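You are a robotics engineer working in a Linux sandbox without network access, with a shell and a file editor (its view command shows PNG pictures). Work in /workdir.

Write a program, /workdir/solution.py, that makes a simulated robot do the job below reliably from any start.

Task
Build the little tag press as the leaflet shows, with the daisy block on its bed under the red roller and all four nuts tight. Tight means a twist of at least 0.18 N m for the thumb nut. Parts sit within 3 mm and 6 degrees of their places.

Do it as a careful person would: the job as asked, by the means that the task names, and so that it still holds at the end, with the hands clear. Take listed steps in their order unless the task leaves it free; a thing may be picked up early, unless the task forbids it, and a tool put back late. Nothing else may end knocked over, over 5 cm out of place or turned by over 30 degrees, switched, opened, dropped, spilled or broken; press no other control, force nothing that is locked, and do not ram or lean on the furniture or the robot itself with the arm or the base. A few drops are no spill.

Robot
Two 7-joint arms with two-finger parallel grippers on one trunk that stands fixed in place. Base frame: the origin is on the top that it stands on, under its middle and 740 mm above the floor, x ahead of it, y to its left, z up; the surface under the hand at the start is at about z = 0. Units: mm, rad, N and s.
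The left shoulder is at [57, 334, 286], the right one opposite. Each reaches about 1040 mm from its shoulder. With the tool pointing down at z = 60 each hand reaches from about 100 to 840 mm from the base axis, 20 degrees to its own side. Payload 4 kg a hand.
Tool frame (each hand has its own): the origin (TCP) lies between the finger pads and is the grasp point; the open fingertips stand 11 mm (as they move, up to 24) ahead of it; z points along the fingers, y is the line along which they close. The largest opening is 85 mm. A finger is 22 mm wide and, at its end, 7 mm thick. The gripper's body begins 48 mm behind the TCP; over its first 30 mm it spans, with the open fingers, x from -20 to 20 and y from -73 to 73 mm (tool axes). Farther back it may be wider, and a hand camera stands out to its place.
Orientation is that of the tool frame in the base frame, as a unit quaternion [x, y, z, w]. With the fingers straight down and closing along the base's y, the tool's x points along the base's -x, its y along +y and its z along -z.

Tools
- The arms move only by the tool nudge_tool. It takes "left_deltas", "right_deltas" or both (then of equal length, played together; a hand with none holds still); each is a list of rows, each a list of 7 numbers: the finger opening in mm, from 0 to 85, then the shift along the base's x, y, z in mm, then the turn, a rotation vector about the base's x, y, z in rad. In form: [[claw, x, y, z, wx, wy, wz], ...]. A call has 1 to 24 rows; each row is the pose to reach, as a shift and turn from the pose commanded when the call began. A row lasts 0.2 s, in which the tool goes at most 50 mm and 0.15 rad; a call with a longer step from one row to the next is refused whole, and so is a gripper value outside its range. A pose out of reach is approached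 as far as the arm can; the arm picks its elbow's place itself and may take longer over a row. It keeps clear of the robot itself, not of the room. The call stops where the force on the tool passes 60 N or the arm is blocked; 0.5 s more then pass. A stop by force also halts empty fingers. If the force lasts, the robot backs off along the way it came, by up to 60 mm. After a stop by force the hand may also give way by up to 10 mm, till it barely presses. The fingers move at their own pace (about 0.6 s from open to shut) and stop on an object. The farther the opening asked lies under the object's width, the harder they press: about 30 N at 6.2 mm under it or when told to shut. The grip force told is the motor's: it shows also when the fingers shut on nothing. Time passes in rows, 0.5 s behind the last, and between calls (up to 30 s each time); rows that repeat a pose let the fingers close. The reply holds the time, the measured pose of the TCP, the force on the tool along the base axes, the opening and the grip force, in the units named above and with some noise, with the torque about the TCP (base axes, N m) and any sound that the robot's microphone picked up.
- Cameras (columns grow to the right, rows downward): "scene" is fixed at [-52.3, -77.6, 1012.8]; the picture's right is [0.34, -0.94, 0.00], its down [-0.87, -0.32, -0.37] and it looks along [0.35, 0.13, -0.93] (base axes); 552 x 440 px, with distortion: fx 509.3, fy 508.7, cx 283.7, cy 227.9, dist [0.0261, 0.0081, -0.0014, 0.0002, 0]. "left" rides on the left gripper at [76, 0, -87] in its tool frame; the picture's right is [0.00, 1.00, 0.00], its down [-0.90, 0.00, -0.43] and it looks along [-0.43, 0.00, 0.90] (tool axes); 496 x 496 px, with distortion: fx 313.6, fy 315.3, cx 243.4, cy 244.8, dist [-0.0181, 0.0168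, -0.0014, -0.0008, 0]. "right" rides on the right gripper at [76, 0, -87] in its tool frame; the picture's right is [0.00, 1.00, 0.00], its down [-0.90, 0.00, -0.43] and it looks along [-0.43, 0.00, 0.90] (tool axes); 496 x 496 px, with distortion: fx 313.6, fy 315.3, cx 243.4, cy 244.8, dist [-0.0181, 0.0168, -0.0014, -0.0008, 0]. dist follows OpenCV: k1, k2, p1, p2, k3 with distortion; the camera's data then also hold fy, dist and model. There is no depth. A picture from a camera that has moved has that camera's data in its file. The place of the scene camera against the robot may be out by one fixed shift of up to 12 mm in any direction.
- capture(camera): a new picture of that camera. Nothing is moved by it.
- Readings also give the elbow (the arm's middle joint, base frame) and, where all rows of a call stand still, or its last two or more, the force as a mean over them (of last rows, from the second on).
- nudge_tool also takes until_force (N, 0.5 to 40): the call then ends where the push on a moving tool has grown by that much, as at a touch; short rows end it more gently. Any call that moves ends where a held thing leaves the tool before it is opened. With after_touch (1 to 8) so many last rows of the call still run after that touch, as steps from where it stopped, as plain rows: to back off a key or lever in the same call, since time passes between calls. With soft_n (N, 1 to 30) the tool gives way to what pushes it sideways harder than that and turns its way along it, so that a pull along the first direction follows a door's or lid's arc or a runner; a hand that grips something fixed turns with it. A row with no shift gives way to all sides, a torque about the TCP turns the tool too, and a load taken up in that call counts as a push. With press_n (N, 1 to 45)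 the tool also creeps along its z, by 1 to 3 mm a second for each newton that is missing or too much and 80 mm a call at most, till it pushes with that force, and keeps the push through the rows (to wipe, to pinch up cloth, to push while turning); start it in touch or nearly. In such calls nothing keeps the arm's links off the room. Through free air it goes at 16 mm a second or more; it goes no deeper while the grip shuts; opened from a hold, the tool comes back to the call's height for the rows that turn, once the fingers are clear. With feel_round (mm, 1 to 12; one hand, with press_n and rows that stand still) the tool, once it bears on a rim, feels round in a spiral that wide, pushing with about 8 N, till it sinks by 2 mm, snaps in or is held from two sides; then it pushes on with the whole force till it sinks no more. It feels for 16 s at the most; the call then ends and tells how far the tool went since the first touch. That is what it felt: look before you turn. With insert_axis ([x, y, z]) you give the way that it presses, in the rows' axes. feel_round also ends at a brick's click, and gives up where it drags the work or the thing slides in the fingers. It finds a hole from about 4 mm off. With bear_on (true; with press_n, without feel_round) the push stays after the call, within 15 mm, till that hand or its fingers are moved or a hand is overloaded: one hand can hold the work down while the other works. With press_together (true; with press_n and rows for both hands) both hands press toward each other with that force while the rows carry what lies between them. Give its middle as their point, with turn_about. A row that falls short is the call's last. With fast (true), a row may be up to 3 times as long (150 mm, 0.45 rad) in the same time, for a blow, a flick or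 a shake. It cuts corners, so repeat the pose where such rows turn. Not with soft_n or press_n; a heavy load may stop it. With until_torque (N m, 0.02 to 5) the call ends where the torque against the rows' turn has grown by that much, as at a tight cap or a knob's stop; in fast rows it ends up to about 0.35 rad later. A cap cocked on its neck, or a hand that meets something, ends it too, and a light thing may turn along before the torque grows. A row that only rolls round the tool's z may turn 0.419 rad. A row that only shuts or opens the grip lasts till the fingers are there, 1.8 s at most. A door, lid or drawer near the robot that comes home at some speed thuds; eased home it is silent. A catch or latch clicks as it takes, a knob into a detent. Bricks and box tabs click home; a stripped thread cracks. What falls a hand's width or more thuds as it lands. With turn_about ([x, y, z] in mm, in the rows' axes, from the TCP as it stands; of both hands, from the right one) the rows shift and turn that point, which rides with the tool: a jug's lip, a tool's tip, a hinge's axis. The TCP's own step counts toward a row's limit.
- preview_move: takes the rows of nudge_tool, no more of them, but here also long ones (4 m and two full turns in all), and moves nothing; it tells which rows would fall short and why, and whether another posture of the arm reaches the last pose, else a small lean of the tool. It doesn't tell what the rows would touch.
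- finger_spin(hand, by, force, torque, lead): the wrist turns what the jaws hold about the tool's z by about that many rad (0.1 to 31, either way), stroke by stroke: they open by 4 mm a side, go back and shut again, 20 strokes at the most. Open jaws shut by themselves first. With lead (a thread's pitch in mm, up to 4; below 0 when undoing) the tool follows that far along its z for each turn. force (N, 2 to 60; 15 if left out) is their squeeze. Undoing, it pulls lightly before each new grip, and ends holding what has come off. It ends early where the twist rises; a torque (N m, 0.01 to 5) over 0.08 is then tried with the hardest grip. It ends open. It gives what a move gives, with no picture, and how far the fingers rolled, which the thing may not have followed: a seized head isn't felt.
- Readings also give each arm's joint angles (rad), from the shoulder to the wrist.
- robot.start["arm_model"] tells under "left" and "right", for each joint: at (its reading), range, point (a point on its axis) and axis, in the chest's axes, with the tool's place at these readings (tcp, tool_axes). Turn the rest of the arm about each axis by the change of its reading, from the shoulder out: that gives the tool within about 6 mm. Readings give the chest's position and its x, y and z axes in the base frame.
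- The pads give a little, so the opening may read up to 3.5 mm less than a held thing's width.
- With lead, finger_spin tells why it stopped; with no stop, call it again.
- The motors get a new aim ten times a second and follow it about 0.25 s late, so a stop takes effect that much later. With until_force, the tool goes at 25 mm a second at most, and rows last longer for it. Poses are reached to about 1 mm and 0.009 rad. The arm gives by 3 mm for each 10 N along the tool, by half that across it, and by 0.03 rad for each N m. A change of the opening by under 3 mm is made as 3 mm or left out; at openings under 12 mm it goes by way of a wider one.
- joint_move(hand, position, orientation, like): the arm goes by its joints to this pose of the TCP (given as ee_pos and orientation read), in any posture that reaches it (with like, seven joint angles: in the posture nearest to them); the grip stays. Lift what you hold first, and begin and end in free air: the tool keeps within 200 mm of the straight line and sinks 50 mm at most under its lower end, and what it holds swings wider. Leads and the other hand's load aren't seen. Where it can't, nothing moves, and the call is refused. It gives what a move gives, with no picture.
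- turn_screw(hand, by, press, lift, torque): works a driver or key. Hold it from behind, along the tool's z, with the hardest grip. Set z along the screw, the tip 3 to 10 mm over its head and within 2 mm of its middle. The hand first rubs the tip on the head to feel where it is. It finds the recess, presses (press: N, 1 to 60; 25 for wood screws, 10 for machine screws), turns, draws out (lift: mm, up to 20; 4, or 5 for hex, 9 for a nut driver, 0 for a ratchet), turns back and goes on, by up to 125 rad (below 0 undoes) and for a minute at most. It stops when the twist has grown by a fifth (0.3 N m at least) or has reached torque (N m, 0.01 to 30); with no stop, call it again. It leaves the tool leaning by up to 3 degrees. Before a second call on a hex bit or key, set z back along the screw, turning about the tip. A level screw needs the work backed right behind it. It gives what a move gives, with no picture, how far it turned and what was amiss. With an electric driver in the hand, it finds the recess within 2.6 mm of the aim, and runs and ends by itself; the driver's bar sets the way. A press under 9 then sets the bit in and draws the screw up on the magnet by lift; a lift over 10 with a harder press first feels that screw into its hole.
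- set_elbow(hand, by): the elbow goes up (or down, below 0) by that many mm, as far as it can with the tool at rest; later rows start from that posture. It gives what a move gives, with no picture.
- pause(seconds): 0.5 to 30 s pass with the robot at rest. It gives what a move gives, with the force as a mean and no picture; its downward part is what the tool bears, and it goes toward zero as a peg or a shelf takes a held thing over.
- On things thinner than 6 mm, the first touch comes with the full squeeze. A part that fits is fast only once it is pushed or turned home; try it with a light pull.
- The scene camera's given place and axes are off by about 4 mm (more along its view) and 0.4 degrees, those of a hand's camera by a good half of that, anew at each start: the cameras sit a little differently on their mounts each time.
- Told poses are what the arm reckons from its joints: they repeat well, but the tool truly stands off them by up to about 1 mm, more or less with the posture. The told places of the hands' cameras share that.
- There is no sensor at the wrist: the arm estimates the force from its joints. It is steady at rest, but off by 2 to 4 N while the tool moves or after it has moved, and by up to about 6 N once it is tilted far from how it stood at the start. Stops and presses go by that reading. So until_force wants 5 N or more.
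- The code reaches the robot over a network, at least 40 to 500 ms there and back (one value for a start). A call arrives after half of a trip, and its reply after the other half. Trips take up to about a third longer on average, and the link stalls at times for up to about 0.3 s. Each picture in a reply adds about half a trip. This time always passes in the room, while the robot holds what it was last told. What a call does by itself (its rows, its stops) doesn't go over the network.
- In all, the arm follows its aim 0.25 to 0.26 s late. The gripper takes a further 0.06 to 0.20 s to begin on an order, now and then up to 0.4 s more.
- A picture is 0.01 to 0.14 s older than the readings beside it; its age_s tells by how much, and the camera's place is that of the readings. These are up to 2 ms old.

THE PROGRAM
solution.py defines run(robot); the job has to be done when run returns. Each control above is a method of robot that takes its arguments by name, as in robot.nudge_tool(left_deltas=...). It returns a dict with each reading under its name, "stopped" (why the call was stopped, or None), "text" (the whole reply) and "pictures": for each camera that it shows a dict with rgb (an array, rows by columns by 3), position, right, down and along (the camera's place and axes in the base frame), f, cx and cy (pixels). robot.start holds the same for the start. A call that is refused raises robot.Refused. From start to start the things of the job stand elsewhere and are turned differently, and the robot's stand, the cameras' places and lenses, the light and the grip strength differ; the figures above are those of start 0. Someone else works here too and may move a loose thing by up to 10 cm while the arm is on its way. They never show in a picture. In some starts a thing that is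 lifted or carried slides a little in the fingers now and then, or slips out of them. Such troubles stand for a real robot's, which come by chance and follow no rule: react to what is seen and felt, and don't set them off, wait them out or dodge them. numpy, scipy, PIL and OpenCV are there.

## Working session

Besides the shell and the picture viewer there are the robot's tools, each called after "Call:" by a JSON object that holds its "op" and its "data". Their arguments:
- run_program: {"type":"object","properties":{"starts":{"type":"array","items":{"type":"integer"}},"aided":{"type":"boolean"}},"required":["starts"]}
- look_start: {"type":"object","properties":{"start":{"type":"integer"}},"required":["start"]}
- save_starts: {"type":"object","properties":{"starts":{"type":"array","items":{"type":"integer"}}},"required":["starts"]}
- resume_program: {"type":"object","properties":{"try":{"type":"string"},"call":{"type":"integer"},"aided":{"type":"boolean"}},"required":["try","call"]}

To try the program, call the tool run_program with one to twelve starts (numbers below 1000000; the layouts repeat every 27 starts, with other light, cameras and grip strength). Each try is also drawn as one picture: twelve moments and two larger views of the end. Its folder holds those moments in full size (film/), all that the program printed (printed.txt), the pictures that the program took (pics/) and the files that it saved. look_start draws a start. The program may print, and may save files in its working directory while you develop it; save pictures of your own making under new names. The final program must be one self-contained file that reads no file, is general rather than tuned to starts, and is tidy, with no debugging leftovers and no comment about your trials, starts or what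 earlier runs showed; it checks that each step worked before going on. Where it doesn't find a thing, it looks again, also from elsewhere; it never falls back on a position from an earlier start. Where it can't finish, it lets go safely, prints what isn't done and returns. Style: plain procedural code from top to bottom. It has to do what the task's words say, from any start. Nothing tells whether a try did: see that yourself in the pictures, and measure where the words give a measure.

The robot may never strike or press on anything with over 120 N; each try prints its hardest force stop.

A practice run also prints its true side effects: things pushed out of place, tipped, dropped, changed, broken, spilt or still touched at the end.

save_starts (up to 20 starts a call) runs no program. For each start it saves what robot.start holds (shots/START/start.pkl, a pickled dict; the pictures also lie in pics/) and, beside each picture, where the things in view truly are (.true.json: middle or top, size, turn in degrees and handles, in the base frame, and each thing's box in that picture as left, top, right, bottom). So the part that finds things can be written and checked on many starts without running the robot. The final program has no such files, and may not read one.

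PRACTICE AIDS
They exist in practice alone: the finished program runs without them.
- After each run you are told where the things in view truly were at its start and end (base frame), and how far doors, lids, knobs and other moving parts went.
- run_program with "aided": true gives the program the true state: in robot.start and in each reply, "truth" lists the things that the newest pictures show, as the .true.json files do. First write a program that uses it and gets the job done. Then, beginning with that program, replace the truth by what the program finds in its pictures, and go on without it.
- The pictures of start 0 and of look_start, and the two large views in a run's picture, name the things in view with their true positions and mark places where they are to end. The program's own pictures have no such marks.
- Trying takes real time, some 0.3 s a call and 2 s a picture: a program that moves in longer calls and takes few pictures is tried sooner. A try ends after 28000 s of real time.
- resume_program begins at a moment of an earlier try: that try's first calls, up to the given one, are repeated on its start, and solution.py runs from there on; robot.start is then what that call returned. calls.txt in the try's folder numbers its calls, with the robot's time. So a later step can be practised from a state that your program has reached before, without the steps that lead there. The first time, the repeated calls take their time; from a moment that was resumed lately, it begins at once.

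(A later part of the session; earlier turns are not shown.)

```bash
cd /workdir; cat src/f_room.py
```

```text
# ---------------------------------------------------------------- keeping clear of things

# The hand behind its fingers, as boxes in the tool frame (x, y and z ranges), mirrored in y.
HAND_BOXES = [((-41, 41), (0, 41), (-160, -72)), ((-58, 0), (0, 23), (-123, -82)), ((0, 103), (0, 19), (-118, -80)),
              ((0, 88), (0, 48), (-181, -132)), ((-49, 49), (0, 49), (-350, -160))]
LINK_RADIUS = 52

# The columns under the shoulders, as spheres, with the margin that the robot keeps from them for open fingers.
COLUMNS = np.array([(60, a * 330, z, 59) for a in BOTH for z in range(0, 330, 20)], float)


def place_of(part):
    return part["pose"] if part["seat"] is None else state["press"] @ part["seat"]


def press_things(but=None):
    built = [part for part in state["parts"] if part["seat"] is not None and part is not but]
    return [(MODELS["base"], state["press"])] + [(MODELS[part["kind"]], place_of(part)) for part in built]


def loose_things(but=None):
    loose = [part for part in state["parts"] if part["seat"] is None and part["pose"] is not None and part is not but]
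    return [(MODELS[part["kind"]], part["pose"]) for part in loose]


def tallest_loose_part():
    """How high the loose parts reach; one that isn't found yet may stand anywhere."""
    held = state["plan"]["part"] if state["load"] else None
    loose = [part for part in state["parts"] if part["seat"] is None and part is not held]
    return max([30] + [apply(pose() if part["pose"] is None else part["pose"], MODELS[part["kind"]]["corners"])[:, 2].max()
                       for part in loose])


def known_things(but=None):
    return press_things(but) + loose_things(but) + state["fixed"]


def parked(hand):
    return pointing_down(250, SIDE[hand] * 600, 430, SIDE[hand] * 3.6)


def obstacles(hand, things):
    """Spheres (x, y, z, radius) that cover these things and the other arm, which is parked while this one moves."""
    other = HANDS[hand == "left"]
    tool = parked(other)
    joints = [shoulder(other), postures(other, tool)[1][0], apply(tool, (0, 0, -WRIST)), apply(tool, (0, 0, -60))]
    arm = np.vstack([np.linspace(start, end, 10) for start, end in zip(joints, joints[1:])])
    points = np.vstack([state["fence"], *(apply(frame, shape["cloud"]) for shape, frame in things)])
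    spheres = np.vstack([np.c_[points, np.full(len(points), 0.5)], np.c_[arm, np.repeat((60, 60, 105), 10)]])
    return spheres, cKDTree(points)


def around(room, point, reach):
    """The spheres of a room that may lie within reach of a point."""
    spheres, tree = room
    return np.vstack([spheres[tree.query_ball_point(point, reach, return_sorted=False)], spheres[tree.n:]])


@functools.cache
def hand_boxes(opening):
    inner, tip = opening / 2, fingertip(opening)
    boxes = np.array([((-11, 11), (inner, inner + 7.5), (tip - 38, tip)),
                      ((-14, 14), (inner, inner + 21), (tip - 55, tip - 22)),
                      ((-21, 21), (0, min(74, inner + 48)), (-100, tip - 52)), *HAND_BOXES])
    return boxes.mean(2), (boxes[..., 1] - boxes[..., 0]) / 2


def box_gap(points, radii, middles, halves):
    """How near these spheres come to these boxes."""
    outside = np.maximum(np.abs(points[:, None] - middles) - halves, 0)
    return (np.sqrt((outside ** 2).sum(2)) - radii[:, None]).min(initial=30.0)


def hand_gap(tool, spheres, boxes):
    local = (spheres[:, :3] - tool[:3, 3]) @ tool[:3, :3]
    local[:, 1] = np.abs(local[:, 1])
    near = np.all(np.abs(local - (20, 0, -160)) < (110, 105, 220) + spheres[:, 3:], axis=1)
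    return box_gap(local[near], spheres[near, 3], *boxes)


def lowest(tools, opening):
    """The height of the hand's lowest corner, for each tool pose."""
    middles, halves = hand_boxes(opening)
    slopes = tools[..., 2, :3]
    corners = slopes[..., [0, 2]] @ middles[:, [0, 2]].T - np.abs(slopes[..., 1:2]) * middles[:, 1] - np.abs(slopes) @ halves.T
    return tools[..., 2, 3] + corners.min(-1)


def part_gap(kind, frame, room):
    shape = MODELS[kind]
    spheres = around(room, apply(frame, shape["middle"]), shape["radius"] + 30)
    local = (spheres[:, :3] - frame[:3, 3]) @ frame[:3, :3]
    return box_gap(local, spheres[:, 3], shape["middle"][None], shape["half"][None])


def clearance(hand, tool, elbow, opening, room, load=None):
    """How near the hand, the forearm and a load (its kind, and its pose in the tool frame) come to anything."""
    root, wrist = shoulder(hand), apply(tool, (0, 0, -WRIST))
    upper_arm = [[*(root + part * (elbow - root)), LINK_RADIUS] for part in (0.2, 0.4, 0.6)]
    spheres = np.vstack([around(room, apply(tool, (0, 0, -160)), 225), upper_arm])
    gripper = [half[:3] for half in hand_boxes(85)]
    gap = min(hand_gap(tool, spheres, hand_boxes(opening)), hand_gap(tool, COLUMNS, gripper))
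    spheres = around(room, (elbow + wrist) / 2, 200)
    along = np.clip((spheres[:, :3] - elbow) @ (wrist - elbow) / FOREARM ** 2, 0, 1)[:, None]
    apart = np.linalg.norm(spheres[:, :3] - elbow - along * (wrist - elbow), axis=1) - spheres[:, 3] - LINK_RADIUS
    return min(gap, apart.min(), part_gap(load[0], tool @ load[1], room) if load else gap)


def underside(tools, opening, load):
    """The height of the lowest point of the hand and its load."""
    heights = lowest(tools, opening)
    if load is None:
        return heights
    corners = apply(load[1], MODELS[load[0]]["corners"])
    return np.minimum(heights, tools[..., 2, 3] + (tools[..., 2, :3] @ corners.T).min(-1))


def way_grid(hand, start, goal):
    """Tool poses by progress, height and sidestep: the tool circles its shoulder and turns as its wrist allows."""
    root, ends = shoulder(hand)[:2], (start, goal)
    offsets = np.array([end[:2, 3] for end in ends]) - root
    radii, bearings = np.linalg.norm(offsets, axis=1), np.arctan2(offsets[:, 1], offsets[:, 0])
    tilts = [Rotation.align_vectors([end[:3, 2]], [-UP])[0] for end in ends]
    yaws = [yaw_of(tilt.inv().as_matrix() @ end[:3, :3]) for tilt, end in zip(tilts, ends)]
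    roll = postures(hand, goal)[0][0, 6] - reading(hand, "joint angles")[6]
    expected = bearings[1] - bearings[0] - SIDE[hand] * roll
    turn = expected + wrap(yaws[1] - yaws[0] - expected)
    length = np.hypot(radii[1] - radii[0], radii.max() * (bearings[1] - bearings[0]))
    parts = np.linspace(0, 1, 3 + int(max(length / 25, abs(turn) / 0.18, (tilts[0].inv() * tilts[1]).magnitude() / 0.08)))
    leans = np.outer(1 - parts, tilts[0].as_rotvec()) + np.outer(parts, tilts[1].as_rotvec())
    headings = Rotation.from_rotvec(np.outer(yaws[0] + parts * turn, UP)) * Rotation.from_rotvec((PI, 0, 0))
    grid = np.tile(np.eye(4), (len(parts), len(WAY_HEIGHTS), len(WAY_SIDES), 1, 1))
    grid[..., :3, :3] = (Rotation.from_rotvec(leans) * headings).as_matrix()[:, None, None]
    radius = np.interp(parts, (0, 1), radii)[:, None, None] + WAY_SIDES
    bearing = np.interp(parts, (0, 1), bearings)[:, None, None]
    grid[..., 0, 3], grid[..., 1, 3] = root[0] + radius * np.cos(bearing), root[1] + radius * np.sin(bearing)
    grid[..., 2, 3] = WAY_HEIGHTS[:, None]
    return grid


def find_way(hand, start, goal, opening, load=None):
    """A clear way between two tool poses, high enough to pass over any loose part but no higher, or None."""
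    room, grid = obstacles(hand, known_things()), way_grid(hand, start, goal)
    shape, grid = grid.shape[:3], grid.reshape(-1, 4, 4)
    first, last = (np.ravel_multi_index((step, np.abs(WAY_HEIGHTS - end[2, 3]).argmin(), np.abs(WAY_SIDES).argmin()), shape)
                   for step, end in ((0, start), (shape[0] - 1, goal)))
    grid[first], grid[last] = start, goal
    _, elbows, slack = postures(hand, grid)
    heights = underside(grid, opening, load)
    floor = 14 + tallest_loose_part()
    tolls = 1 + heights / (100 if load else 400) + 20 * np.maximum(0.25 - slack, 0)
    usable = (slack > min(0.05, slack[first], slack[last]) - 0.01) & (heights > min(8, heights[first] - 1))
    nodes, links = np.indices(shape).reshape(3, -1).T, []
    for shift in itertools.product((0, 1), (-1, 0, 1), (-1, 0, 1)):
        source = np.flatnonzero(usable & np.all((nodes + shift >= 0) & (nodes + shift < shape), axis=1))
        target = np.ravel_multi_index((nodes[source] + shift).T, shape)
        too_low = (np.minimum(heights[source], heights[target]) < floor) & bool(shift[0] or shift[2])
        links.append(np.array([np.linalg.norm(shift) * (tolls[target] + 12 * too_low), source, target])[:, usable[target]])
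    lengths, source, target = np.hstack(links)
    graph = csr_matrix((lengths, (source.astype(int), target.astype(int))), (len(grid), len(grid)))
    to_go = dijkstra(graph.T, indices=last)
    gap_at = functools.cache(lambda node: clearance(hand, grid[node], elbows[node], opening, room, load))
    for margin in (22, 10, 3):
        needed = np.min([gap_at(end) - 1 + margin / 220 * np.linalg.norm(grid[:, :3, 3] - grid[end, :3, 3], axis=1)
                         for end in (first, last)], axis=0).clip(0, margin)
        nodes = cheapest_nodes(graph, to_go, first, last, lambda node: gap_at(node) > needed[node])
        if nodes:
            return list(grid[nodes])
    return None


def cheapest_nodes(graph, to_go, first, last, is_clear):
    """An A* search that tests a node for room only when it comes to it."""
    queue, came_from, tried = [(0.0, 0.0, first, None)], {}, set()
    while queue and last not in came_from:
        _, cost, node, previous = heapq.heappop(queue)
        if node in tried or np.isinf(to_go[node]):
            continue
        tried.add(node)
        if node in (first, last) or is_clear(node):
            came_from[node] = previous
            span = slice(graph.indptr[node], graph.indptr[node + 1])
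            for new, length in zip(graph.indices[span].tolist(), graph.data[span].tolist()):
                if new not in tried:
                    heapq.heappush(queue, (cost + length + 1.4 * to_go[new], cost + length, new, node))
    nodes = [last] if last in came_from else []
    while nodes and nodes[-1] != first:
        nodes.append(came_from[nodes[-1]])
    return nodes[::-1]


WAY_HEIGHTS = np.arange(30.0, 500, 22)
WAY_SIDES = np.arange(-250.0, 301, 25)
```

```bash
cd /workdir; cat src/g_grips.py
```

```text
# ---------------------------------------------------------------- choosing grips

X, Y = np.eye(3)[:2]

# The leaflet's steps: the kind of part and its seats in the base plate's frame.
STEPS = [
    ("frame", [flat(0, b * STUD[1], 0, 17) for b in BOTH]),
    ("steel", [flat(0, 0, PI / 2, 37)]),
    ("bed", [flat(0, 0, 0, 52)]),
    ("daisy", [flat(0, 0, 0, 62)]),
    ("bearing", [flat(0, b * STUD[1], 0, 47) for b in BOTH]),
    ("rubber", [flat(0, 0, PI / 2, 96)]),
    ("pressure", [flat(0, b * STUD[1], 0, 97.5) for b in BOTH]),
    ("bar", [flat(0, b * STUD[1], 0, 117) for b in BOTH]),
    ("nut", [flat(a * STUD[0], b * STUD[1], 0, 127) for a, b in ((1, 1), (-1, -1), (1, -1), (-1, 1))]),
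]

# The height of a part's origin at which it begins to engage with the press.
ENTRY = {"frame": 138, "steel": 123, "bed": 60, "daisy": 66, "bearing": 117, "rubber": 123, "pressure": 117,
         "bar": 138, "nut": 138}

# Grips from above that leave the fingers room on the press: closing line, width, where the fingertips are,
# how far above its seat the part has to be let go, and a cost for a weak hold.
SEAT_GRIPS = {
    "frame": [(X, 74, (0, 0, 75), 0, 0)], "steel": [(Y, 29, (0, 0, -10), 0, 0)], "rubber": [(Y, 32, (0, 0, -10), 0, 0)],
    "bed": [*((Y, 56, (a * 66, 0, 1.5), 5, 0) for a in BOTH), *((Y, 56, (a * 81, 0, 1.5), 0, 9) for a in BOTH),
            (X, 57, (0, 0, 10.7), 0, 14)],
    "daisy": [(X, 50, (0, 0, 6), 0, 0)], "bearing": [(Y, 22, (0, 0, 36), 0, 0)],
    "pressure": [(Y, 22, (0, 0, 10.5), 3.5, 0)], "bar": [(Y, 16, (0, 0, 2), 0, 0)],
    "nut": [(X, 26, (0, 0, 4), 5, 0)],
}

# Pinches that serve from any side, to fetch a part or to stand it up: closing line, width and the point held.
PINCHES = {
    "frame": [*((X, 74, (0, 0, z)) for z in (48, 62, 80)), (Y, 16, (24, 0, 85)), (Y, 16, (-24, 0, 85))],
    "steel": [(Y, 29, (0, 0, 0))], "rubber": [(Y, 32, (0, 0, 0))],
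    "bed": [(Y, 56, (x, 0, 5)) for x in (0, -30, 30)], "daisy": [(X, 50, (0, 0, 8)), (Y, 38, (0, 0, 8))],
    "bearing": [(Y, 22, (0, 0, 28)), (X, 30, (0, 0, 28))], "pressure": [(Y, 22, (0, 0, 10)), (X, 30, (0, 0, 10))],
    "bar": [(X, 74, (0, 0, 5)), *((Y, 16, (x, 0, 5)) for x in (0, -18, 18))],
    "nut": [(X, 26, (0, 0, 10))],
}

# The sides on which a part can lie, besides its foot.
SIDES_DOWN = {"frame": [(0, 1, 0.06), X], "steel": [], "rubber": [], "bed": [UP, X], "daisy": [UP, X, Y],
              "bearing": [Y, X, UP], "pressure": [Y, X, UP], "bar": [Y], "nut": [UP, Y]}

# The height of a roller's axis on the wooden rest.
ON_REST = {"steel": 21, "rubber": 21.7}

BACK_OFF = 70
RELAY_COST = 25


def resting_poses(kind):
    turns = [pose(turn=Rotation.align_vectors([-UP], [down])[0].as_rotvec()) for down in (-UP, *SIDES_DOWN[kind])]
    return [raised(turn, -apply(turn, MODELS[kind]["corners"])[:, 2].min()) for turn in turns]


def likely_poses(kind, place=None):
    """A part's resting poses on the table and on the rollers' rest; near the press also on its plate and its bed."""
    levels = [0]
    if place is not None and np.all(np.abs(apply(inverse(state["press"]), place)[:2]) < (120, 90)):
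        levels += [16] + [62] * any(shape is MODELS["bed"] for shape, _ in press_things())
    rests = [raised(rest, level) for level in levels for rest in resting_poses(kind)]
    return rests + [pose(ON_REST[kind] * UP)] if kind in ON_REST else rests


def brought_to_rest(kind, frame):
    """A fitted pose without the turns that a symmetric part can't show, and exactly at rest where it nearly is."""
    shape, turn = MODELS[kind], frame[:3, :3]
    if kind in ON_REST:
        side = unit(np.cross(UP, turn[:, 0]))
        turn = np.column_stack([turn[:, 0], side, np.cross(turn[:, 0], side)])
    elif kind == "nut":
        side = unit(np.cross(UP, turn[:, 2] + 1e-6 * X))
        turn = np.column_stack([side, np.cross(turn[:, 2], side), turn[:, 2]])
    elif kind == "bar" and turn[2, 2] < 0:
        turn = turn * (1, -1, -1)
    if max(turn[2, :2], key=abs) > 0:
        turn = turn * (-1, -1, 1)
    middle = apply(frame, shape["middle"])
    frame = pose(middle, Rotation.from_matrix(turn).as_rotvec()) @ pose(-shape["middle"])
    for rest in likely_poses(kind, middle):
        height = apply(rest, shape["middle"])[2]
        if turn[2] @ rest[2, :3] > np.cos(min(0.14, 3 / shape["radius"])) and abs(middle[2] - height) < 3:
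            return pose((*middle[:2], height), np.cross(turn @ rest[2, :3], UP)) @ pose(-middle) @ frame
    return frame


def stands_upright(part):
    """Whether a part stands as it is to sit in the press."""
    return part["pose"][2, 2] > np.cos(0.03)


def grip_pose(closing, approach, width, tips):
    result = pose(tips - fingertip(width) * approach)
    result[:3, :3] = np.column_stack([np.cross(closing, approach), closing, approach])
    return result


def bite(skin, grip, width):
    """How far within the pads' borders they bear on a part, given as points of its surface."""
    local = apply(inverse(grip), skin)
    inside = np.minimum(11 - np.abs(local[:, 0]), fingertip(width) - local[:, 2])
    widest = np.abs(local[:, 1]) > np.abs(local[inside > 0, 1]).max(initial=width / 2 - 0.5) - 0.3
    return inside[widest].max(initial=0) if np.abs(local[inside > 0, 1]).max(initial=0) < width / 2 + 1 else 0


def pinches(kind):
    """The pinches that hold a part well and keep the hand clear of it, as (tool pose, width, cost).

    A slanting pinch on a small part may also reach as far into its corner as both sides allow.
    """
    shape, rows = MODELS[kind], []
    angles = np.radians(np.add.outer((0, 90, 180, 270), (0, 10, 20, 35, 45, 55, 70, 80))).ravel()
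    body, skin = np.pad(shape["cloud"], ((0, 0), (0, 1))), surface(shape["solids"], 1.5)
    for (closing, width, point), a, angle in itertools.product(PINCHES[kind], BOTH, angles):
        approach = apply(pose(turn=closing * angle), -UP)
        reaches = [point + depth * approach for depth in (-4, -1, 2, 5, 10)]
        if shape["radius"] < 25 and np.abs(approach).max() < 0.9:
            corner = shape["half"] - 1.3 - 11 * np.abs(np.cross(closing, approach))
            reaches.append(shape["middle"] + np.sign(approach.round(3)) * corner)
        for tips in reaches:
            grip = grip_pose(a * closing, approach, width, tips)
            held = bite(skin, grip, width)
            if held > 2 and hand_gap(grip, body, [half[2:] for half in hand_boxes(width)]) > 4:
                shallow = 0.7 * max(0, 7 - (tips - point) @ approach) + 2 * max(0, 4.5 - held)
                rows.append((grip, width, 3 + shallow + 0.12 * np.linalg.norm(point - shape["middle"])))
    return rows


@functools.cache
def grips(kind):
    """All grips on a kind of part: tool poses in its frame, widths, costs, and letting-go heights (-1: no seat grip)."""
    rows = [(grip_pose(a * closing, -UP, width, np.array(tips)), width, cost, above)
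            for closing, width, tips, above, cost in SEAT_GRIPS[kind] for a in BOTH]
    rows += [(*pinch, -1) for pinch in pinches(kind)]
    turns = [flat(0, 0, k * PI / 6) for k in range(6 if kind == "nut" else 1)]
    return [np.array(column) for column in zip(*((turn @ grip, *rest) for turn in turns for grip, *rest in rows))]


def backed_off(tool, length=BACK_OFF):
    return tool @ pose((0, 0, -length))


def open_width(width):
    return min(85, width + 13)


def strain(hand, *tools):
    """A cost for how near these poses bring the arm to its limits; infinite where one is out of reach."""
    slack = np.min([postures(hand, each)[2] for each in tools], axis=0)
    return np.where(slack > 0.04, 30 * np.maximum(0.3 - slack, 0) + 2 * np.maximum(0.6 - slack, 0), np.inf)


def reach_costs(kind, place):
    """For each hand and grip, the cost of using it on a part at this place, not counting things in the way."""
    poses, widths, base_costs, _ = grips(kind)
    tools, costs = place @ poses, np.full((len(HANDS), len(poses)), np.inf)
    tilt = np.arccos(np.clip(-tools[:, 2, 2], -1, 1))
    usable = (tilt < 1.03) & (np.abs(tools[:, 2, 1]) < 0.45)
    for width in np.unique(widths):
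        usable[widths == width] &= lowest(tools[widths == width], width) > 0.9
    for row, hand in enumerate(HANDS if usable.any() else ()):
        some = tools[usable]
        costs[row, usable] = (base_costs + 5 * tilt)[usable] + strain(hand, some, backed_off(some), raised(some, 40))
    return costs


def grip_gap(hand, tool, width, room):
    """The least clearance of the hand on its way in to a grip and up from it."""
    tools = np.array([*(backed_off(tool, length) for length in (0, 15, 40, BACK_OFF)), tool, raised(tool, 30)])
    gaps = []
    for each, elbow, opening in zip(tools, postures(hand, tools)[1], [open_width(width)] * 4 + [width] * 2):
        gaps.append(clearance(hand, each, elbow, opening, room))
        if gaps[-1] < 0.3:
            break
    return min(gaps)


def seat_choices(hand, kind, seat, in_hand):
    """The equal ways round in which a held part can go into its seat, as (cost, seat), the best first."""
    turns = 12 if kind == "nut" else 2
    seats = np.array([seat @ flat(0, 0, 2 * PI * k / turns) for k in range(turns)])
    tools = state["press"] @ seats @ inverse(in_hand)
    costs = strain(hand, tools, raised(tools, max(ENTRY[kind], 130) + 30 - seat[2, 3]))
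    room = obstacles(hand, state["fixed"])
    gaps = np.array([clearance(hand, tool, elbow, 85, room) for tool, elbow in zip(tools, postures(hand, tools)[1])])
    costs += np.where(gaps > 8, 0.2 * np.maximum(30 - gaps, 0), np.inf)
    return [(costs[k], seats[k]) for k in np.argsort(costs) if np.isfinite(costs[k])]


def relay_places(part, place, away_from=None):
    """Poses on a few bare spots of the table, well apart, in which a part can be set down."""
    shape = MODELS[part["kind"]]
    points = np.vstack([apply(frame, thing["cloud"])[:, :2] for thing, frame in known_things(part)])
    free = np.minimum(state["bare"], cKDTree(points).query(GROUND[..., :2], distance_upper_bound=100)[0])
    spots = GROUND[::4, ::4][free[::4, ::4] > 20]
    stands = [flat(0, 0, yaw) @ pose(-apply(rest, shape["middle"]) * (1, 1, 0)) @ rest for yaw in np.arange(12) * PI / 6
              for rest in resting_poses(part["kind"]) if rest[2, 2] > place[2, 2] - 0.97]
    footprints = [np.unique(np.round(apply(stand, shape["cloud"]) * (0.1, 0.1, 0)), axis=0) * 10 for stand in stands]
    rooms = np.array([free[cell_of(spots[:, None] + footprint)].min(1) for footprint in footprints])
    costs = np.linalg.norm(spots - state["press"][:3, 3], axis=1) + 0.5 * np.linalg.norm(spots - place[:3, 3], axis=1)
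    costs += 4 * np.maximum(200 - spots[:, 0], 0) - 5 * np.minimum(rooms, 70).mean(0)
    costs[rooms.max(0) < 15] = np.inf
    if away_from is not None:
        costs[np.linalg.norm(spots - away_from, axis=1) < 170] = np.inf
    left, right = (np.maximum(np.abs(np.linalg.norm((spots - shoulder(hand))[:, :2], axis=1) - 470) - 170, 0)
                   for hand in HANDS)
    places = []
    for awkward in (left + right, left, left + right, right) * 3:
        k = np.argmin(costs + 4 * awkward)
        if np.isfinite(costs[k]):
            places += [pose(spots[k]) @ stand for stand, room in zip(stands, rooms[:, k]) if room >= 15]
            costs[np.linalg.norm(spots - spots[k], axis=1) < 80] = np.inf
    return places


def cheapest_chain(costs, seat_costs, direct):
    """The cheapest way from place 0 to the seat, as its cost and its (place, grip) pairs.

    costs holds, for each place, the cost of each grip there; seat_costs that of seating with each grip.
    Unless direct, the part is set down at least once.
    """
    value = seat_costs
    for _ in range(4):
        to_go = (costs + value).min(1) + RELAY_COST
        to_go[0] = np.inf
        by_table = (costs + to_go[:, None]).min(0)
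        value = np.minimum(seat_costs, by_table)
    totals = costs[0] + (value if direct else by_table)
    chain = [(0, totals.argmin())]
    while len(chain) < 12:
        grip = chain[-1][1]
        if seat_costs[grip] <= by_table[grip] and (direct or len(chain) > 1):
            break
        place = (costs[:, grip] + to_go).argmin()
        chain += [(place, grip), (place, (costs[place] + value).argmin())]
    return totals.min(), chain


def finished_press():
    return [(MODELS[kind], state["press"] @ seat) for kind, seats in STEPS for seat in seats]


def seating_costs(kind, seat):
    """For each hand and grip, the cost of putting a part into this seat with it. With no seat, any grip will do."""
    poses, _, _, heights = grips(kind)
    if seat is None:
        return np.zeros(len(HANDS) * len(poses))
    return np.array([min([cost for cost, _ in seat_choices(hand, kind, seat, inverse(grip))], default=np.inf)
                     if height >= 0 else np.inf for hand in HANDS for grip, height in zip(poses, heights)])


def plan_grip(part, seat, relays=(), direct=True, in_the_way=()):
    """How best to take a part and, where it can't go straight to its seat, at which relay to set it down. Or None."""
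    kind = part["kind"]
    poses, widths, _, heights = grips(kind)
    places = [part["pose"], *relays]
    rooms = [{hand: obstacles(hand, [*known_things(part), *more]) for hand in HANDS} for more in (in_the_way, finished_press())]
    seat_costs = seating_costs(kind, seat)
    costs = np.array([reach_costs(kind, place).ravel() for place in places])
    checked = np.zeros(costs.shape, bool)
    for hand, tool in part["failed"]:
        alike = np.linalg.norm(((places[0] @ poses - tool) * (60, 60, 60, 0.3))[:, :3], axis=(1, 2)) < 12
        costs[0].reshape(len(HANDS), -1)[HANDS.index(hand), alike] += 12
    while True:
        total, chain = cheapest_chain(costs, seat_costs, direct)
        unchecked = [link for link in chain if not checked[link]]
        if np.isinf(total) or not unchecked:
            break
        if len(places) > 1 and not checked[0].any():
            unchecked = [(0, grip) for grip in np.flatnonzero(np.isfinite(costs[0]))]
        for place, grip in unchecked:
            hand, k = HANDS[grip // len(poses)], grip % len(poses)
            gap = grip_gap(hand, places[place] @ poses[k], widths[k], rooms[min(place, 1)][hand])
            costs[place, grip] += 0.8 * max(12 - gap, 0) if gap > (5 if place else 0.3) else np.inf
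            costs[place, grip] += 1.5 * (place == 0 and hand != state["hand"])
            checked[place, grip] = True
    if np.isinf(total):
        return None
    row, k = divmod(chain[0][1], len(poses))
    return {"cost": total, "part": part, "from": places[0], "relay": places[chain[1][0]] if len(chain) > 1 else None,
            "hand": HANDS[row], "grip": poses[k], "width": widths[k], "let go": heights[k]}


def crowding(points, room, reach):
    """How far, on average, things come within reach of these points."""
    return np.maximum(reach - room[1].query(points, distance_upper_bound=reach)[0], 0).mean()


def plan_slide(part):
    """How shut fingers can slide a part to where there is more room: a hand, its pose on the part and a shift."""
    shape, rooms = MODELS[part["kind"]], {hand: obstacles(hand, known_things(part)) for hand in HANDS}
    cloud, middle = apply(part["pose"], shape["cloud"]), apply(part["pose"], shape["middle"])
    top = cloud[np.linalg.norm(cloud - middle - 100 * UP, axis=1).argmin()]
    above = middle + np.outer((20, 60, 100, 140), UP)
    shifts = [shift for length in (35, 70) for shift in length * lifted(circle(16), 2, 0) if on_table(middle + 2 * shift)]
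    shifts.sort(key=lambda shift: crowding(above + shift, rooms["left"], 150) + 150 * max(
        crowding(cloud + share * shift + 6 * UP, rooms["left"], 6) for share in (0.25, 0.5, 0.75, 1)))
    turns = [pointing_down(*top, yaw) @ pose(turn=lean * Y)
             for lean, yaw in itertools.product((0, -0.2, 0.2), np.arange(24) * PI / 12)]
    for shift in shifts[:8]:
        choices = []
        for hand, tool in itertools.product(HANDS, backed_off(np.array(turns), fingertip(0))):
            tools = np.array([tool, *(pose(share * shift) @ backed_off(tool, length)
                                      for share in (0, 0.5, 1) for length in (8, BACK_OFF))])
            if np.isfinite(cost := strain(hand, tools).max()):
                gap = min(clearance(hand, each, elbow, 0, rooms[hand])
                          for each, elbow in zip(tools, postures(hand, tools)[1]))
                choices += [(cost - min(gap, 15) + 40 * tool[2, 2], hand, tool, shift)] * int(gap > 2)
        if choices:
            return min(choices, key=lambda choice: choice[0])[1:]
    return None
```

```bash
cd /workdir; cat src/h_search.py
```

```text
# ---------------------------------------------------------------- getting about and looking round

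KIT = {"frame": 2, "rubber": 1, "steel": 1, "bed": 1, "daisy": 1, "bearing": 2, "nut": 4, "pressure": 2, "bar": 2}
LOOKOUTS = [(330, 120, 430, 3.14), (520, 60, 400, -0.2), (600, 330, 380, 0.1), (330, 400, 430, 0.2)]
FURNITURE_HEIGHT = 320
SURE = 0.31
LEVEL_STARTS = [flat(x, y, yaw) for x, y, yaw in itertools.product((0, -3.5, 3.5), (0, -3.5, 3.5), (0, -0.04, 0.04))]


def load_pose():
    return tool_pose(state["hand"]) @ state["load"][1]


def follow(hand, goal):
    start = tool_pose(hand)
    if np.linalg.norm((goal - start)[:2, 3]) < 12 and np.linalg.norm(turn_between(start, goal)) < 0.25:
        return move(hand, [goal])
    opening = round(reading(hand, "opening") if state["load"] else state["claw"][hand])
    way = find_way(hand, start, goal, opening, state["load"])
    note("way", hand, way and len(way), way and max(tool[2, 3] for tool in way))  #DEV
    return way is not None and move(hand, way[1:])


def aloft(hand, tool):
    """An easy pose high above this one."""
    root = shoulder(hand)[:2]
    offset = tool[:2, 3] - root
    upright = Rotation.align_vectors([-UP], [tool[:3, 2]])[0].as_matrix() @ tool[:3, :3]
    place = root + unit(offset) * np.clip(np.linalg.norm(offset), 300, 560)
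    return pointing_down(*place, 410, yaw_of(upright) + PI)


def travel(hand, goal):
    """Takes a hand, and what it holds, to a pose by a clear way. Tells whether it came there."""
    if hand != state["hand"]:
        if not travel(state["hand"], parked(state["hand"])):
            raise Unfinished("one arm can't make way for the other")
        state["hand"] = hand
    raise_elbow(hand)
    for _ in range(3):
        before = state["reply"]
        if follow(hand, goal):
            return True
        if state["reply"] is not before and state["reply"]["stopped"]:
            return False
        if not raise_elbow(hand, 8):
            break
    note("by the joints")  #DEV
    return follow(hand, aloft(hand, tool_pose(hand))) and swing_to(hand, aloft(hand, goal)) and follow(hand, goal)


def scenery(but=None):
    """The known things that can hide others from a camera: the press first, the load last."""
    held = [(MODELS[state["load"][0]], load_pose())] if state["load"] else []
    return press_things(but) + loose_things(but) + state["fixed"][:1] + held


def viewpoints(point, away, seen_from):
    """Hands and tool poses whose camera looks at a point from that far, the best first."""
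    choices = []
    for hand in [state["hand"]] if state["load"] else HANDS:
        room = obstacles(hand, known_things())
        for yaw, lean in itertools.product(np.arange(12) * PI / 6, (0, -0.3, 0.3)):
            tool = pointing_down(0, 0, 0, yaw) @ pose(turn=(0, lean, 0))
            eye = point - away * tool[:3, :3] @ unit(MOUNT[:3, 2] - 0.12 * MOUNT[:3, 1])
            tool[:3, 3] = eye - tool[:3, :3] @ MOUNT[:3, 3]
            cost = strain(hand, tool)[0] + 4 * (hand != state["hand"]) + 3 * abs(lean)
            cost += np.linalg.norm(turn_between(tool_pose(hand), tool))
            cost += sum(12 * max(0, 1 - np.linalg.norm(eye - other) / (0.7 * away)) for other in seen_from)
            if np.isfinite(cost) and clearance(hand, tool, postures(hand, tool)[1][0], 85, room, state["load"]) > 20:
                choices.append((cost + 6 * hidden(point[None] + 15 * UP, eye, scenery())[0], hand, tool))
    return [choice[1:] for choice in sorted(choices, key=lambda choice: choice[0])]


def look_at(point, away, count, earlier=()):
    """Pictures of a place, each from a side that the others don't show."""
    views = []
    for _ in range(count):
        seen_from = [view["camera"][:3, 3] for view in [*earlier, *views]]
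        for hand, tool in viewpoints(np.array(point, float), away, seen_from)[:3]:
            if not state["load"]:
                state["claw"][hand] = 85
            if travel(hand, tool):
                views.append(look(hand))
                break
    return views


def survey():
    """Pictures of the whole table from both hands, which begin high up and end parked."""
    views = []
    for hand in HANDS[::-1]:
        lookouts = [pointing_down(x, SIDE[hand] * y, z, SIDE[hand] * yaw) for x, y, z, yaw in LOOKOUTS]
        views += [look(hand) for tool in [*lookouts, parked(hand)] if swing_to(hand, tool)]
        if distance(tool_pose(hand), parked(hand)) > 15:
            raise Unfinished("an arm can't be parked")
    return views


def mount_cameras(views):
    """Measures how each camera sits on its hand, and corrects these views by it."""
    for hand in HANDS:
        own = [view for view in views if view["hand"] == hand]
        mounts = [mount for mount, _ in sorted(map(calibrate, own), key=lambda entry: -entry[1])[:3]]
        state["mount"][hand] = min(mounts, key=lambda mount: sum(distance(mount, other) for other in mounts))
        note("mount", hand, [mount[:3, 3].round(2).tolist() for mount in mounts])  #DEV
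        for view in own:
            view["camera"] = view["tool"] @ state["mount"][hand]


def map_table(views):
    """Notes the table's outline. Returns where the table shows bare."""
    bare = cv2.morphologyEx(np.uint8(seen_through(views, GROUND) > 0), cv2.MORPH_OPEN, np.ones((5, 5), np.uint8))
    _, labels, boxes, _ = cv2.connectedComponentsWithStats(bare)
    outline = np.zeros_like(bare)
    cv2.fillConvexPoly(outline, cv2.convexHull(cv2.findNonZero(np.uint8(labels == 1 + boxes[1:, 4].argmax()))), 1)
    state["table"] = outline > 0
    return bare > 0


def fence_off(leaflet):
    """Points that stand for any furniture round the table, but for the side that the leaflet is read from."""
    places = GROUND[::5, ::5].reshape(-1, 3)
    inside = GROUND[state["table"]]
    beyond, nearest = cKDTree(inside).query(places)
    outside = (beyond > 25) & (unit(places - inside[nearest]) @ leaflet[:3, 0] > -0.85)
    walls = [places[outside & (beyond < 60)] + height * UP for height in range(0, FURNITURE_HEIGHT, 25)]
    return np.vstack([*walls, places[outside] + FURNITURE_HEIGHT * UP])


def on_table(place):
    return -60 < place[0] < 1000 and abs(place[1]) < 720 and state["table"][cell_of(place)]


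def before_leaflet(place):
    ahead, aside, _ = apply(inverse(state["fixed"][0][1]), place)
    return on_table(place) and (ahead < 0 or ahead < 260 and abs(aside) > 210)


def find_kit(views):
    """Finds the base, the leaflet and the parts, and notes how much bare table there is round each place."""
    bare = map_table(views)
    bases = best_sightings(views, "base", [pose()], wanted=on_table)
    if not bases:
        raise Unfinished("the base isn't to be seen")
    state["press"] = bases[0][1]
    leaflet = find_leaflet(views, state["press"])
    state["fence"] = fence_off(leaflet)
    state["fixed"] = [(MODELS["leaflet"], leaflet), (MODELS["stand"], pose()), (MODELS["easels"], leaflet)]
    for kind, count in KIT.items():
        found = best_sightings(views, kind, [pose((0, 0, ON_REST.get(kind, 0)))], scenery(), before_leaflet)
        note("found", kind, [(round(merit, 2), vec(frame)[[0, 1, 5]].round().tolist()) for merit, frame in found[:count + 1]])  #DEV
        places = [frame for merit, frame in found if merit > 0.7 * SURE][:count]
        state["parts"] += [{"kind": kind, "pose": frame, "seat": None, "failed": []}
                           for frame in places + [None] * (count - len(places))]
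        for frame in places:
            bare |= np.linalg.norm(GROUND[..., :2] - frame[:2, 3], axis=2) < MODELS[kind]["radius"] + 15
    rollers = [part["pose"] for part in state["parts"] if part["kind"] in ON_REST and part["pose"] is not None]
    if len(rollers) == 2 and distance(*rollers) < 80:
        state["fixed"].append((MODELS["rest"], flat(*np.mean(rollers, 0)[:2, 3], yaw_of(rollers[0]))))
    bare &= apply(inverse(leaflet), GROUND)[..., 0] < 200
    state["bare"] = CELL * cv2.distanceTransform(np.pad(np.uint8(bare), 1), cv2.DIST_L2, 5)[1:-1, 1:-1]


def first_look():
    for hand in HANDS:
        move(hand, [raised(tool_pose(hand), 400 - tool_pose(hand)[2, 3])])
    if not swing_to("left", parked("left")):
        raise Unfinished("an arm can't be parked")
    views = survey()
    mount_cameras(views)
    find_kit(views)
    if not measure_press(look_at(state["press"][:3, 3], 280, 1)):
        find_press()


def confirm(view, part):
    """Measures a loose part again. Tells whether the picture shows it where it was thought to be."""
    kind, others = part["kind"], scenery(part)
    colours = colour_map(view, kind)
    guesses = [part["pose"], slide_onto_colour(view, colours, kind, part["pose"])[1]]
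    frame, share = max((settle(view, kind, guess, others, 3) for guess in guesses), key=lambda entry: entry[1])
    middle = pose(apply(frame, MODELS[kind]["middle"]), yaw_of(frame) * UP)
    guesses = [middle @ start @ inverse(middle) @ frame for start in LEVEL_STARTS]
    frame, share = max((settle(view, kind, guess, others, 1.5) for guess in guesses), key=lambda entry: entry[1])
    frame, share = settle(view, kind, frame, others, 1.5)
    match = colour_match(view, colours, kind, frame)
    note("confirm", kind, vec(inverse(part["pose"]) @ frame), share, match)  #DEV
    keep("confirm", view, [(kind, frame)])  #DEV
    if share + 0.3 * match < 0.52:
        return False
    part["pose"] = frame
    return True


def things_near(point, reach):
    return [(shape, frame) for shape, frame in known_things()
            if shape is not MODELS["easels"] and np.linalg.norm(apply(frame, shape["cloud"]) - point, axis=1).min() < reach]


def identify(views, kind, place, guesses):
    """The pose of a part that these close pictures show near a place, lying in any way, or None."""
    others, middle = things_near(place, 170), MODELS[kind]["middle"]
    rests = likely_poses(kind, place)
    resting = best_sightings(views, kind, rests, scenery(), lambda spot: np.linalg.norm(spot - place) < 80)
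    guesses = [frame @ pose(middle, flip * X) @ pose(-middle)
               for frame in [*guesses, *(frame for _, frame in resting[:3])] for flip in (0, PI)]
    volume, corner, clumps = coloured_places(views, kind, place, 112, others)
    for clump in sorted(clumps[:4], key=lambda clump: np.linalg.norm(clump - place))[:2]:
        guesses += poses_in_volume(volume, corner, kind, clump)
    twins = [apply(frame, middle) for shape, frame in others if shape is MODELS[kind]]
    frames = [brought_to_rest(kind, fit_freely(views, kind, frame, others)) for frame in guesses]
    rated = [(*evidence(views, kind, frame, others), frame) for frame in frames
             if all(np.linalg.norm(apply(frame, middle) - twin) > 12 for twin in twins)]
    rated.sort(key=lambda entry: -entry[0])
    note("identify", kind, len(guesses), [(round(e), round(c, 2), vec(frame).round().tolist()) for e, c, frame in rated[:3]])  #DEV
    for view in views: keep("identify", view, [(kind, rated[0][2])] if rated else [])  #DEV
    return next((frame for _, certainty, frame in rated if certainty > 0.55), None)


def hunt(part, near=None, guesses=()):
    """Looks for a part that isn't where it was: round a place first, then over the whole table, then on the press."""
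    kind, views, checked = part["kind"], [], []
    middle, press = MODELS[kind]["middle"], state["press"][:3, 3]
    part["pose"] = None
    for centre, away in [(near, 300), (near, 420)] * (near is not None) + [(None, 0), (press, 330)]:
        if centre is None:
            state["claw"].update(left=85, right=85)
            views += survey() if travel(state["hand"], parked(state["hand"])) else []
        else:
            views += look_at((*centre[:2], 20), away, 2 if away == 300 else 3, views)
        found = best_sightings(views, kind, likely_poses(kind, centre), scenery(), before_leaflet)[:2]
        clumps = [] if centre is None else coloured_places(views, kind, centre, 220, things_near(centre, 330))[2]
        places = [apply(frame, middle) for merit, frame in found if merit > 1.5 * SURE]
        places += [apply(frame, middle) for frame in guesses] + [clump for clump in clumps if before_leaflet(clump)][:2]
        places += [apply(frame, middle) for merit, frame in found if merit > 0.5 * SURE]
        note("hunt", kind, away, [(round(merit, 2), vec(frame).round().tolist()) for merit, frame in found], np.array(clumps[:3]).tolist())  #DEV
        for place in places:
            if all(np.linalg.norm(place - other) > 35 for other in checked):
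                checked.append(place)
                close = look_at(place, 220, 3)
                close += look_at(place, 340, 3 - len(close), close)
                close += [view for view in views if well_shown(view, kind, pose(place))][:3 - len(close)]
                if np.linalg.norm((place - press)[:2]) < 130:
                    measure_press(close)
                    guesses = [*guesses, *(state["press"] @ seat for seat in dict(STEPS)[kind])]
                part["pose"] = identify(close, kind, place, guesses) if close else None
                if part["pose"] is not None:
                    part["failed"] = []
                    return
    raise Unfinished(f"a {NAMES[kind]} can't be found")


def measure_press(views):
    """Measures the press again. Tells whether the pictures show it about where it was thought to be."""
    things, spread = press_things(), (3, 3, 0.1, 1e-4, 1e-4, 0.03)
    share, motion = best_fit(views, things, LEVEL_STARTS, spread, state["press"], scenery()[len(things):], 0.6)
    frame = motion @ state["press"]
    note("press", vec(inverse(state["press"]) @ frame), share)  #DEV
    keep("press", views[0], [("base", frame)])  #DEV
    if share > 0.4:
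        state["press"] = flat(*frame[:2, 3], yaw_of(frame))
    return share > 0.4


def find_press():
    """Looks for the press where it isn't found in its place."""
    views, old = [], state["press"]
    for _ in range(3):
        views += look_at(old[:3, 3], 400, 1, views)
        for _, frame in best_sightings(views, "base", [pose()], wanted=before_leaflet)[:3]:
            state["press"] = frame if abs(wrap(yaw_of(frame) - yaw_of(old))) < PI / 2 else frame @ flat(0, 0, PI)
            if measure_press(views[-1:]):
                return
        state["press"] = old
    raise Unfinished("the press can't be found")
```

```bash
cd /workdir; sed -n 1,260p src/i_work.py
```

```text
# ---------------------------------------------------------------- handling the parts

NAMES = {"frame": "side frame", "steel": "steel roller", "bed": "press bed", "daisy": "daisy block",
         "bearing": "bearing block", "rubber": "rubber roller", "pressure": "pressure block", "bar": "bridge bar",
         "nut": "thumb nut"}
OVER_STUDS = 163
NUT_TWIST = 0.22


def tool_for(place):
    """The tool pose that brings the load to this place."""
    return place @ inverse(state["load"][1])


def fit_load(view, in_hand, spread, starts=(pose(),)):
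    thing = MODELS[state["load"][0]], view["tool"] @ in_hand
    share, motion = best_fit([view], [thing], starts, spread, view["tool"], scenery()[:-1])
    return share, inverse(view["tool"]) @ motion @ thing[1]


def gauge_load(view):
    """Measures a gripped part while it still stands, and how far from there the camera alone would put it."""
    kind, in_hand = state["load"]
    share, in_hand = fit_load(view, in_hand, (1.5, 0.5, 0.05, 0.01, 0.003, 0.02), [flat(x, 0) for x in (0, -2, 2)])
    seen_share, seen = fit_load(view, in_hand, (2, 0.5, 3, 0.01, 0.02, 0.02))
    note("gauge", kind, vec(in_hand @ inverse(state["load"][1])), share, vec(seen @ inverse(in_hand)), seen_share)  #DEV
    keep("gauge", view, [(kind, view["tool"] @ in_hand)])  #DEV
    state["load"] = kind, in_hand
    state["bias"] = seen @ inverse(in_hand) if distance(seen, in_hand) < 5 else pose()


def measure_load(view):
    """Measures how the load sits in the fingers. Tells whether it is seen there, about as it was gripped."""
    kind, seen = state["load"][0], state["bias"] @ state["load"][1]
    firm = fit_load(view, seen, (0.5, 0.5, 0.05, 0.01, 0.005, 0.02))
    slides = [pose((x, 0, z), turn * Y) for x in (0, -5, 5) for z in (0, 5, 11, 18) for turn in (0, -0.15, 0.15)]
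    loose = fit_load(view, seen, (3, 0.5, 3, 0.01, 0.1, 0.02), slides[:1] if firm[0] > 0.75 else slides)
    slid = loose[1] @ inverse(firm[1])
    changed = distance(slid, pose()) > 1.5 or np.linalg.norm(turn_between(pose(), slid)) > 0.015
    share, seen = loose if changed and loose[0] > firm[0] + 0.11 else firm
    note("load", kind, vec(firm[1] @ inverse(state["bias"] @ state["load"][1])), firm[0], vec(slid), loose[0], "SLID" * (seen is loose[1]))  #DEV
    keep("load", view, [(kind, view["tool"] @ seen)])  #DEV
    if share < 0.3:
        return False
    state["load"] = kind, inverse(state["bias"]) @ seen
    slid = state["load"][1] @ state["plan"]["grip"]
    return distance(slid, pose()) < 7 and np.linalg.norm(turn_between(pose(), slid)) < 0.15


def lift_out(hand, place):
    """Lifts the load straight up till nothing is round it any more. Tells whether it came free."""
    kind, start, room = state["load"][0], tool_pose(hand), obstacles(hand, press_things())
    hemmed = [height for height in range(30, 160, 10) if part_gap(kind, raised(place, height), room) < 3]
    if not hemmed:
        return move(hand, [raised(start, 30)], step=10)
    return move(hand, [raised(start, hemmed[-1] + 20)], step=5, until_force=20)


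def take(plan):
    """Grips a part as planned and lifts it. Tells whether it is in the fingers."""
    part, hand, grip, width = plan["part"], plan["hand"], plan["grip"], plan["width"]
    planned = plan["from"] @ grip
    state["claw"][hand] = open_width(width)
    if not travel(hand, backed_off(planned)):
        part["failed"].append((hand, planned))
        return False
    part["pose"] = plan["from"]
    if not confirm(look(hand), part):
        hunt(part, plan["from"][:3, 3])
        return False
    place = part["pose"]
    goal = place @ grip
    if distance(goal, planned) > 6 or np.linalg.norm(turn_between(planned, goal)) > 0.15:
        return False
    move(hand, [backed_off(goal, 45), goal], step=5, until_force=10)
    off = inverse(tool_pose(hand)) @ goal
    note("at grip", vec(off), np.array(reading(hand, "ft_force")))  #DEV
    if distance(off, pose()) < 3 and -4 < set_claw(hand, 0) - width < 3:
        note("gripped", reading(hand, "opening"), reading(hand, "gripper_force"))  #DEV
        in_hand = pose(off[:3, 3] * (1, 0, 1), turn_between(pose(), off) * Y) @ inverse(grip)
        state.update(plan=plan, load=(part["kind"], in_hand))
        part["pose"] = None
        gauge_load(look(hand))
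        if lift_out(hand, place):
            return True
        move(hand, [goal], step=5, until_force=10)
    note("bad grip", reading(hand, "opening"))  #DEV
    state["load"] = None
    set_claw(hand, open_width(width))
    move(hand, [backed_off(tool_pose(hand))], step=15)
    failed = [*part["failed"], (hand, goal)]
    hunt(part, place[:3, 3], [place])
    part["failed"] = failed
    return False


def let_go(hand):
    """Opens a little, draws back and opens wider."""
    width, state["load"] = reading(hand, "opening"), None
    set_claw(hand, width + 8)
    move(hand, [backed_off(tool_pose(hand), 18)], step=8)
    state["claw"][hand] = open_width(width)
    move(hand, [backed_off(tool_pose(hand), BACK_OFF - 18)], step=25)


def set_down(hand, part, place):
    """Stands the load on the table. Tells whether it is there."""
    if not travel(hand, raised(tool_for(place), 20)):
        return False
    measure_load(look(hand))
    goal = raised(tool_for(place), max(0, 0.5 - lowest(tool_for(place), round(reading(hand, "opening")))))
    if move(hand, [raised(goal, 6)], step=5, until_force=10):
        move(hand, [raised(goal, -1)], step=1.5, until_force=6)
    note("set down", vec(inverse(place) @ load_pose()))  #DEV
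    if tool_pose(hand)[2, 3] - goal[2, 3] > 5:
        state["bare"] = np.minimum(state["bare"], np.linalg.norm(GROUND - place[:3, 3], axis=2) - 50)
        move(hand, [raised(goal, 40)], step=15)
        return False
    let_go(hand)
    part["pose"], part["failed"] = place, []
    return True


def put_away(hand, part):
    """Frees the hand of its load on a bare place nearby; where there is none, on whatever is under it."""
    room, width = obstacles(hand, known_things()), round(reading(hand, "opening"))
    for attempt in range(5):
        places, here = np.reshape(relay_places(part, load_pose()), (-1, 4, 4)), tool_pose(hand)
        tools = tool_for(places)
        costs = 10 * tools[:, 2, 2] - 8 * places[:, 2, 2] + np.maximum(0, -lowest(tools, width))
        costs += [distance(here, tool) / 30 + 2 * np.linalg.norm(turn_between(here, tool)) for tool in tools]
        costs += strain(hand, tools, backed_off(tools), raised(tools, 40)) if len(tools) else 0
        clear = (places[k] for k in np.argsort(costs) if np.isfinite(costs[k]) and grip_gap(hand, tools[k], width, room) > 3)
        if any(set_down(hand, part, place) for place in itertools.islice(clear, attempt, attempt + 1)):
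            return
    height = underside(tool_pose(hand), width, state["load"])
    move(hand, [raised(tool_pose(hand), -height - 2)], step=5, until_force=8)
    place = load_pose()
    let_go(hand)
    hunt(part, place[:3, 3])


def hover(hand, seat, height):
    """Holds the load that high over its seat and measures both. Tells whether all is as it should be."""
    move(hand, [raised(tool_for(state["press"] @ seat), height)], step=5, until_force=14)
    view = look(hand)
    shown = measure_load(view) and measure_press([view])
    note("hover", vec(inverse(state["press"] @ seat) @ load_pose()))  #DEV
    return shown


def insert(hand, kind, seat):
    """Lowers the load into its seat. Tells whether it got all the way down."""
    entry, stop = ENTRY[kind] - seat[2, 3], state["plan"]["let go"]
    stages = [(entry + 3, 3, 10), (max(entry - 8, stop + 2), 2, 7)] + [(stop + 8, 5, 10)] * int(entry > stop + 17)
    stages.append((stop if stop and kind != "nut" else stop - 3, 1.5, 6))
    down = seat[2, 3] + stop + np.clip(entry - stop - 2.5, 2, 3.5)
    for aside in (0, 0, 1.2, -1.2):
        if not (hover(hand, seat, entry + 16) and hover(hand, seat, entry + 9)):
            break
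        goal = tool_for(state["press"] @ seat) @ pose((aside, 0, 0))
        all(move(hand, [raised(goal, height)], step=step, until_force=force) for height, step, force in stages)
        if down < load_pose()[2, 3] < down + 20:
            measure_load(look(hand))
        note("down", vec(inverse(state["press"] @ seat) @ load_pose()), np.array(reading(hand, "ft_force")))  #DEV
        if load_pose()[2, 3] < down:
            return True
        move(hand, [raised(tool_pose(hand), ENTRY[kind] + 16 - load_pose()[2, 3])], step=8)
    move(hand, [raised(tool_pose(hand), max(0, OVER_STUDS - load_pose()[2, 3]))], step=10)
    return False


def bring(hand, kind, seat):
    """Carries the load to a place high over its seat. Returns the seat, turned as suits the arm, or None."""
    for _ in range(3):
        choices = seat_choices(hand, kind, seat, state["load"][1])
        if not choices:
            return None
        seat = choices[0][1]
        if not travel(hand, raised(tool_for(state["press"] @ seat), OVER_STUDS - seat[2, 3])):
            return None
        view, expected = look(hand), state["press"]
        if not measure_load(view):
            return None
        if not measure_press([view]):
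            find_press()
        elif distance(expected, state["press"]) < 8:
            return seat
    return None


def look_down_at(hand, part, seat):
    """Rises over the press and measures a part near its seat. Returns its pose, or None where it isn't seen there."""
    move(hand, [raised(tool_pose(hand), max(0, 205 - tool_pose(hand)[2, 3]))])
    view, kind = look(hand), part["kind"]
    measure_press([view])
    place, starts, spread = state["press"] @ seat, [pose()], (1, 1, 1, 0.02, 0.02, 0.02)
    if kind == "nut":
        starts, spread = [pose(z * UP) for z in (0, 2.5, 5)], (0.1, 0.1, 1, 0.02, 0.02, 1e-4)
    elif kind == "bed":
        starts, spread = [flat(x, 0) for x in (0, -2, 2, -4, 4)], (1, 1, 0.3, 0.002, 0.002, 0.02)
    share, motion = best_fit([view], [(MODELS[kind], place)], starts, spread, place, scenery(part))
    frame = motion @ place
    note("in seat", kind, vec(inverse(state["press"] @ seat) @ frame), share)  #DEV
    keep("seat", view, [(kind, frame)])  #DEV
    return frame if share > 0.5 else None


def lies_in(part, seat):
    """Whether a part's measured pose is that of this seat, either way round.

    A nut may still be up on its thread, and the bed anywhere along its supports.
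    """
    if part["pose"] is None:
        return False
    off, kind = inverse(state["press"] @ seat) @ part["pose"], part["kind"]
    axes = [2] if kind == "nut" else [0] if kind in ON_REST else [0, 2]
    in_line = all(abs(off[axis, axis]) > np.cos(0.1 if kind == "nut" else 0.06) for axis in axes)
    upright = off[2, 2] > 0 or kind in ("bar", *ON_REST)
    shift = apply(off, MODELS[kind]["middle"]) - MODELS[kind]["middle"]
    centred = np.linalg.norm(shift[:2] / ((45, 4) if kind == "bed" else 2.2)) < 1
    return in_line and upright and centred and -3 < shift[2] < (8 if kind == "nut" else 2.6)


def build_in(hand, part, seat):
    """Leaves the load in its seat, and measures where it then lies."""
    seat = bring(hand, part["kind"], seat)
    if seat is not None and insert(hand, part["kind"], seat):
        let_go(hand)
        part["pose"] = look_down_at(hand, part, seat)
        if not lies_in(part, seat):
            hunt(part, (state["press"] @ seat)[:3, 3], [state["press"] @ seat])


def carry_out(plan, seat):
    """Takes a part and brings it to the seat or to the place that the plan names. Finds it again if it falls."""
    part, hand = plan["part"], plan["hand"]
    note("== plan", part["kind"], hand, plan["cost"], vec(plan["from"]), vec(plan["grip"]), plan["relay"] is not None and vec(plan["relay"]))  #DEV
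    try:
        if take(plan) and measure_load(look(hand)):
            test_drop(plan, seat)  #DEV
            if plan["relay"] is None:
                build_in(hand, part, seat)
            else:
                set_down(hand, part, plan["relay"])
        if state["load"]:
            note("put away")  #DEV
            put_away(hand, part)
    except Slipped:
        near, state["load"] = load_pose()[:3, 3], None
        note("SLIPPED", near, extras(state["reply"]))  #DEV
        set_claw(hand, open_width(plan["width"]))
        move(hand, [backed_off(tool_pose(hand), 50)], step=5, until_force=15)
        place = state["press"] @ seat
        hunt(part, near, [place] * int(np.linalg.norm((near - place[:3, 3])[:2]) < 40))


def slide(part):
    """Lays the shut fingers on a part that no hand can take, and slides it. Tells whether there was room to."""
    plan = plan_slide(part)
```

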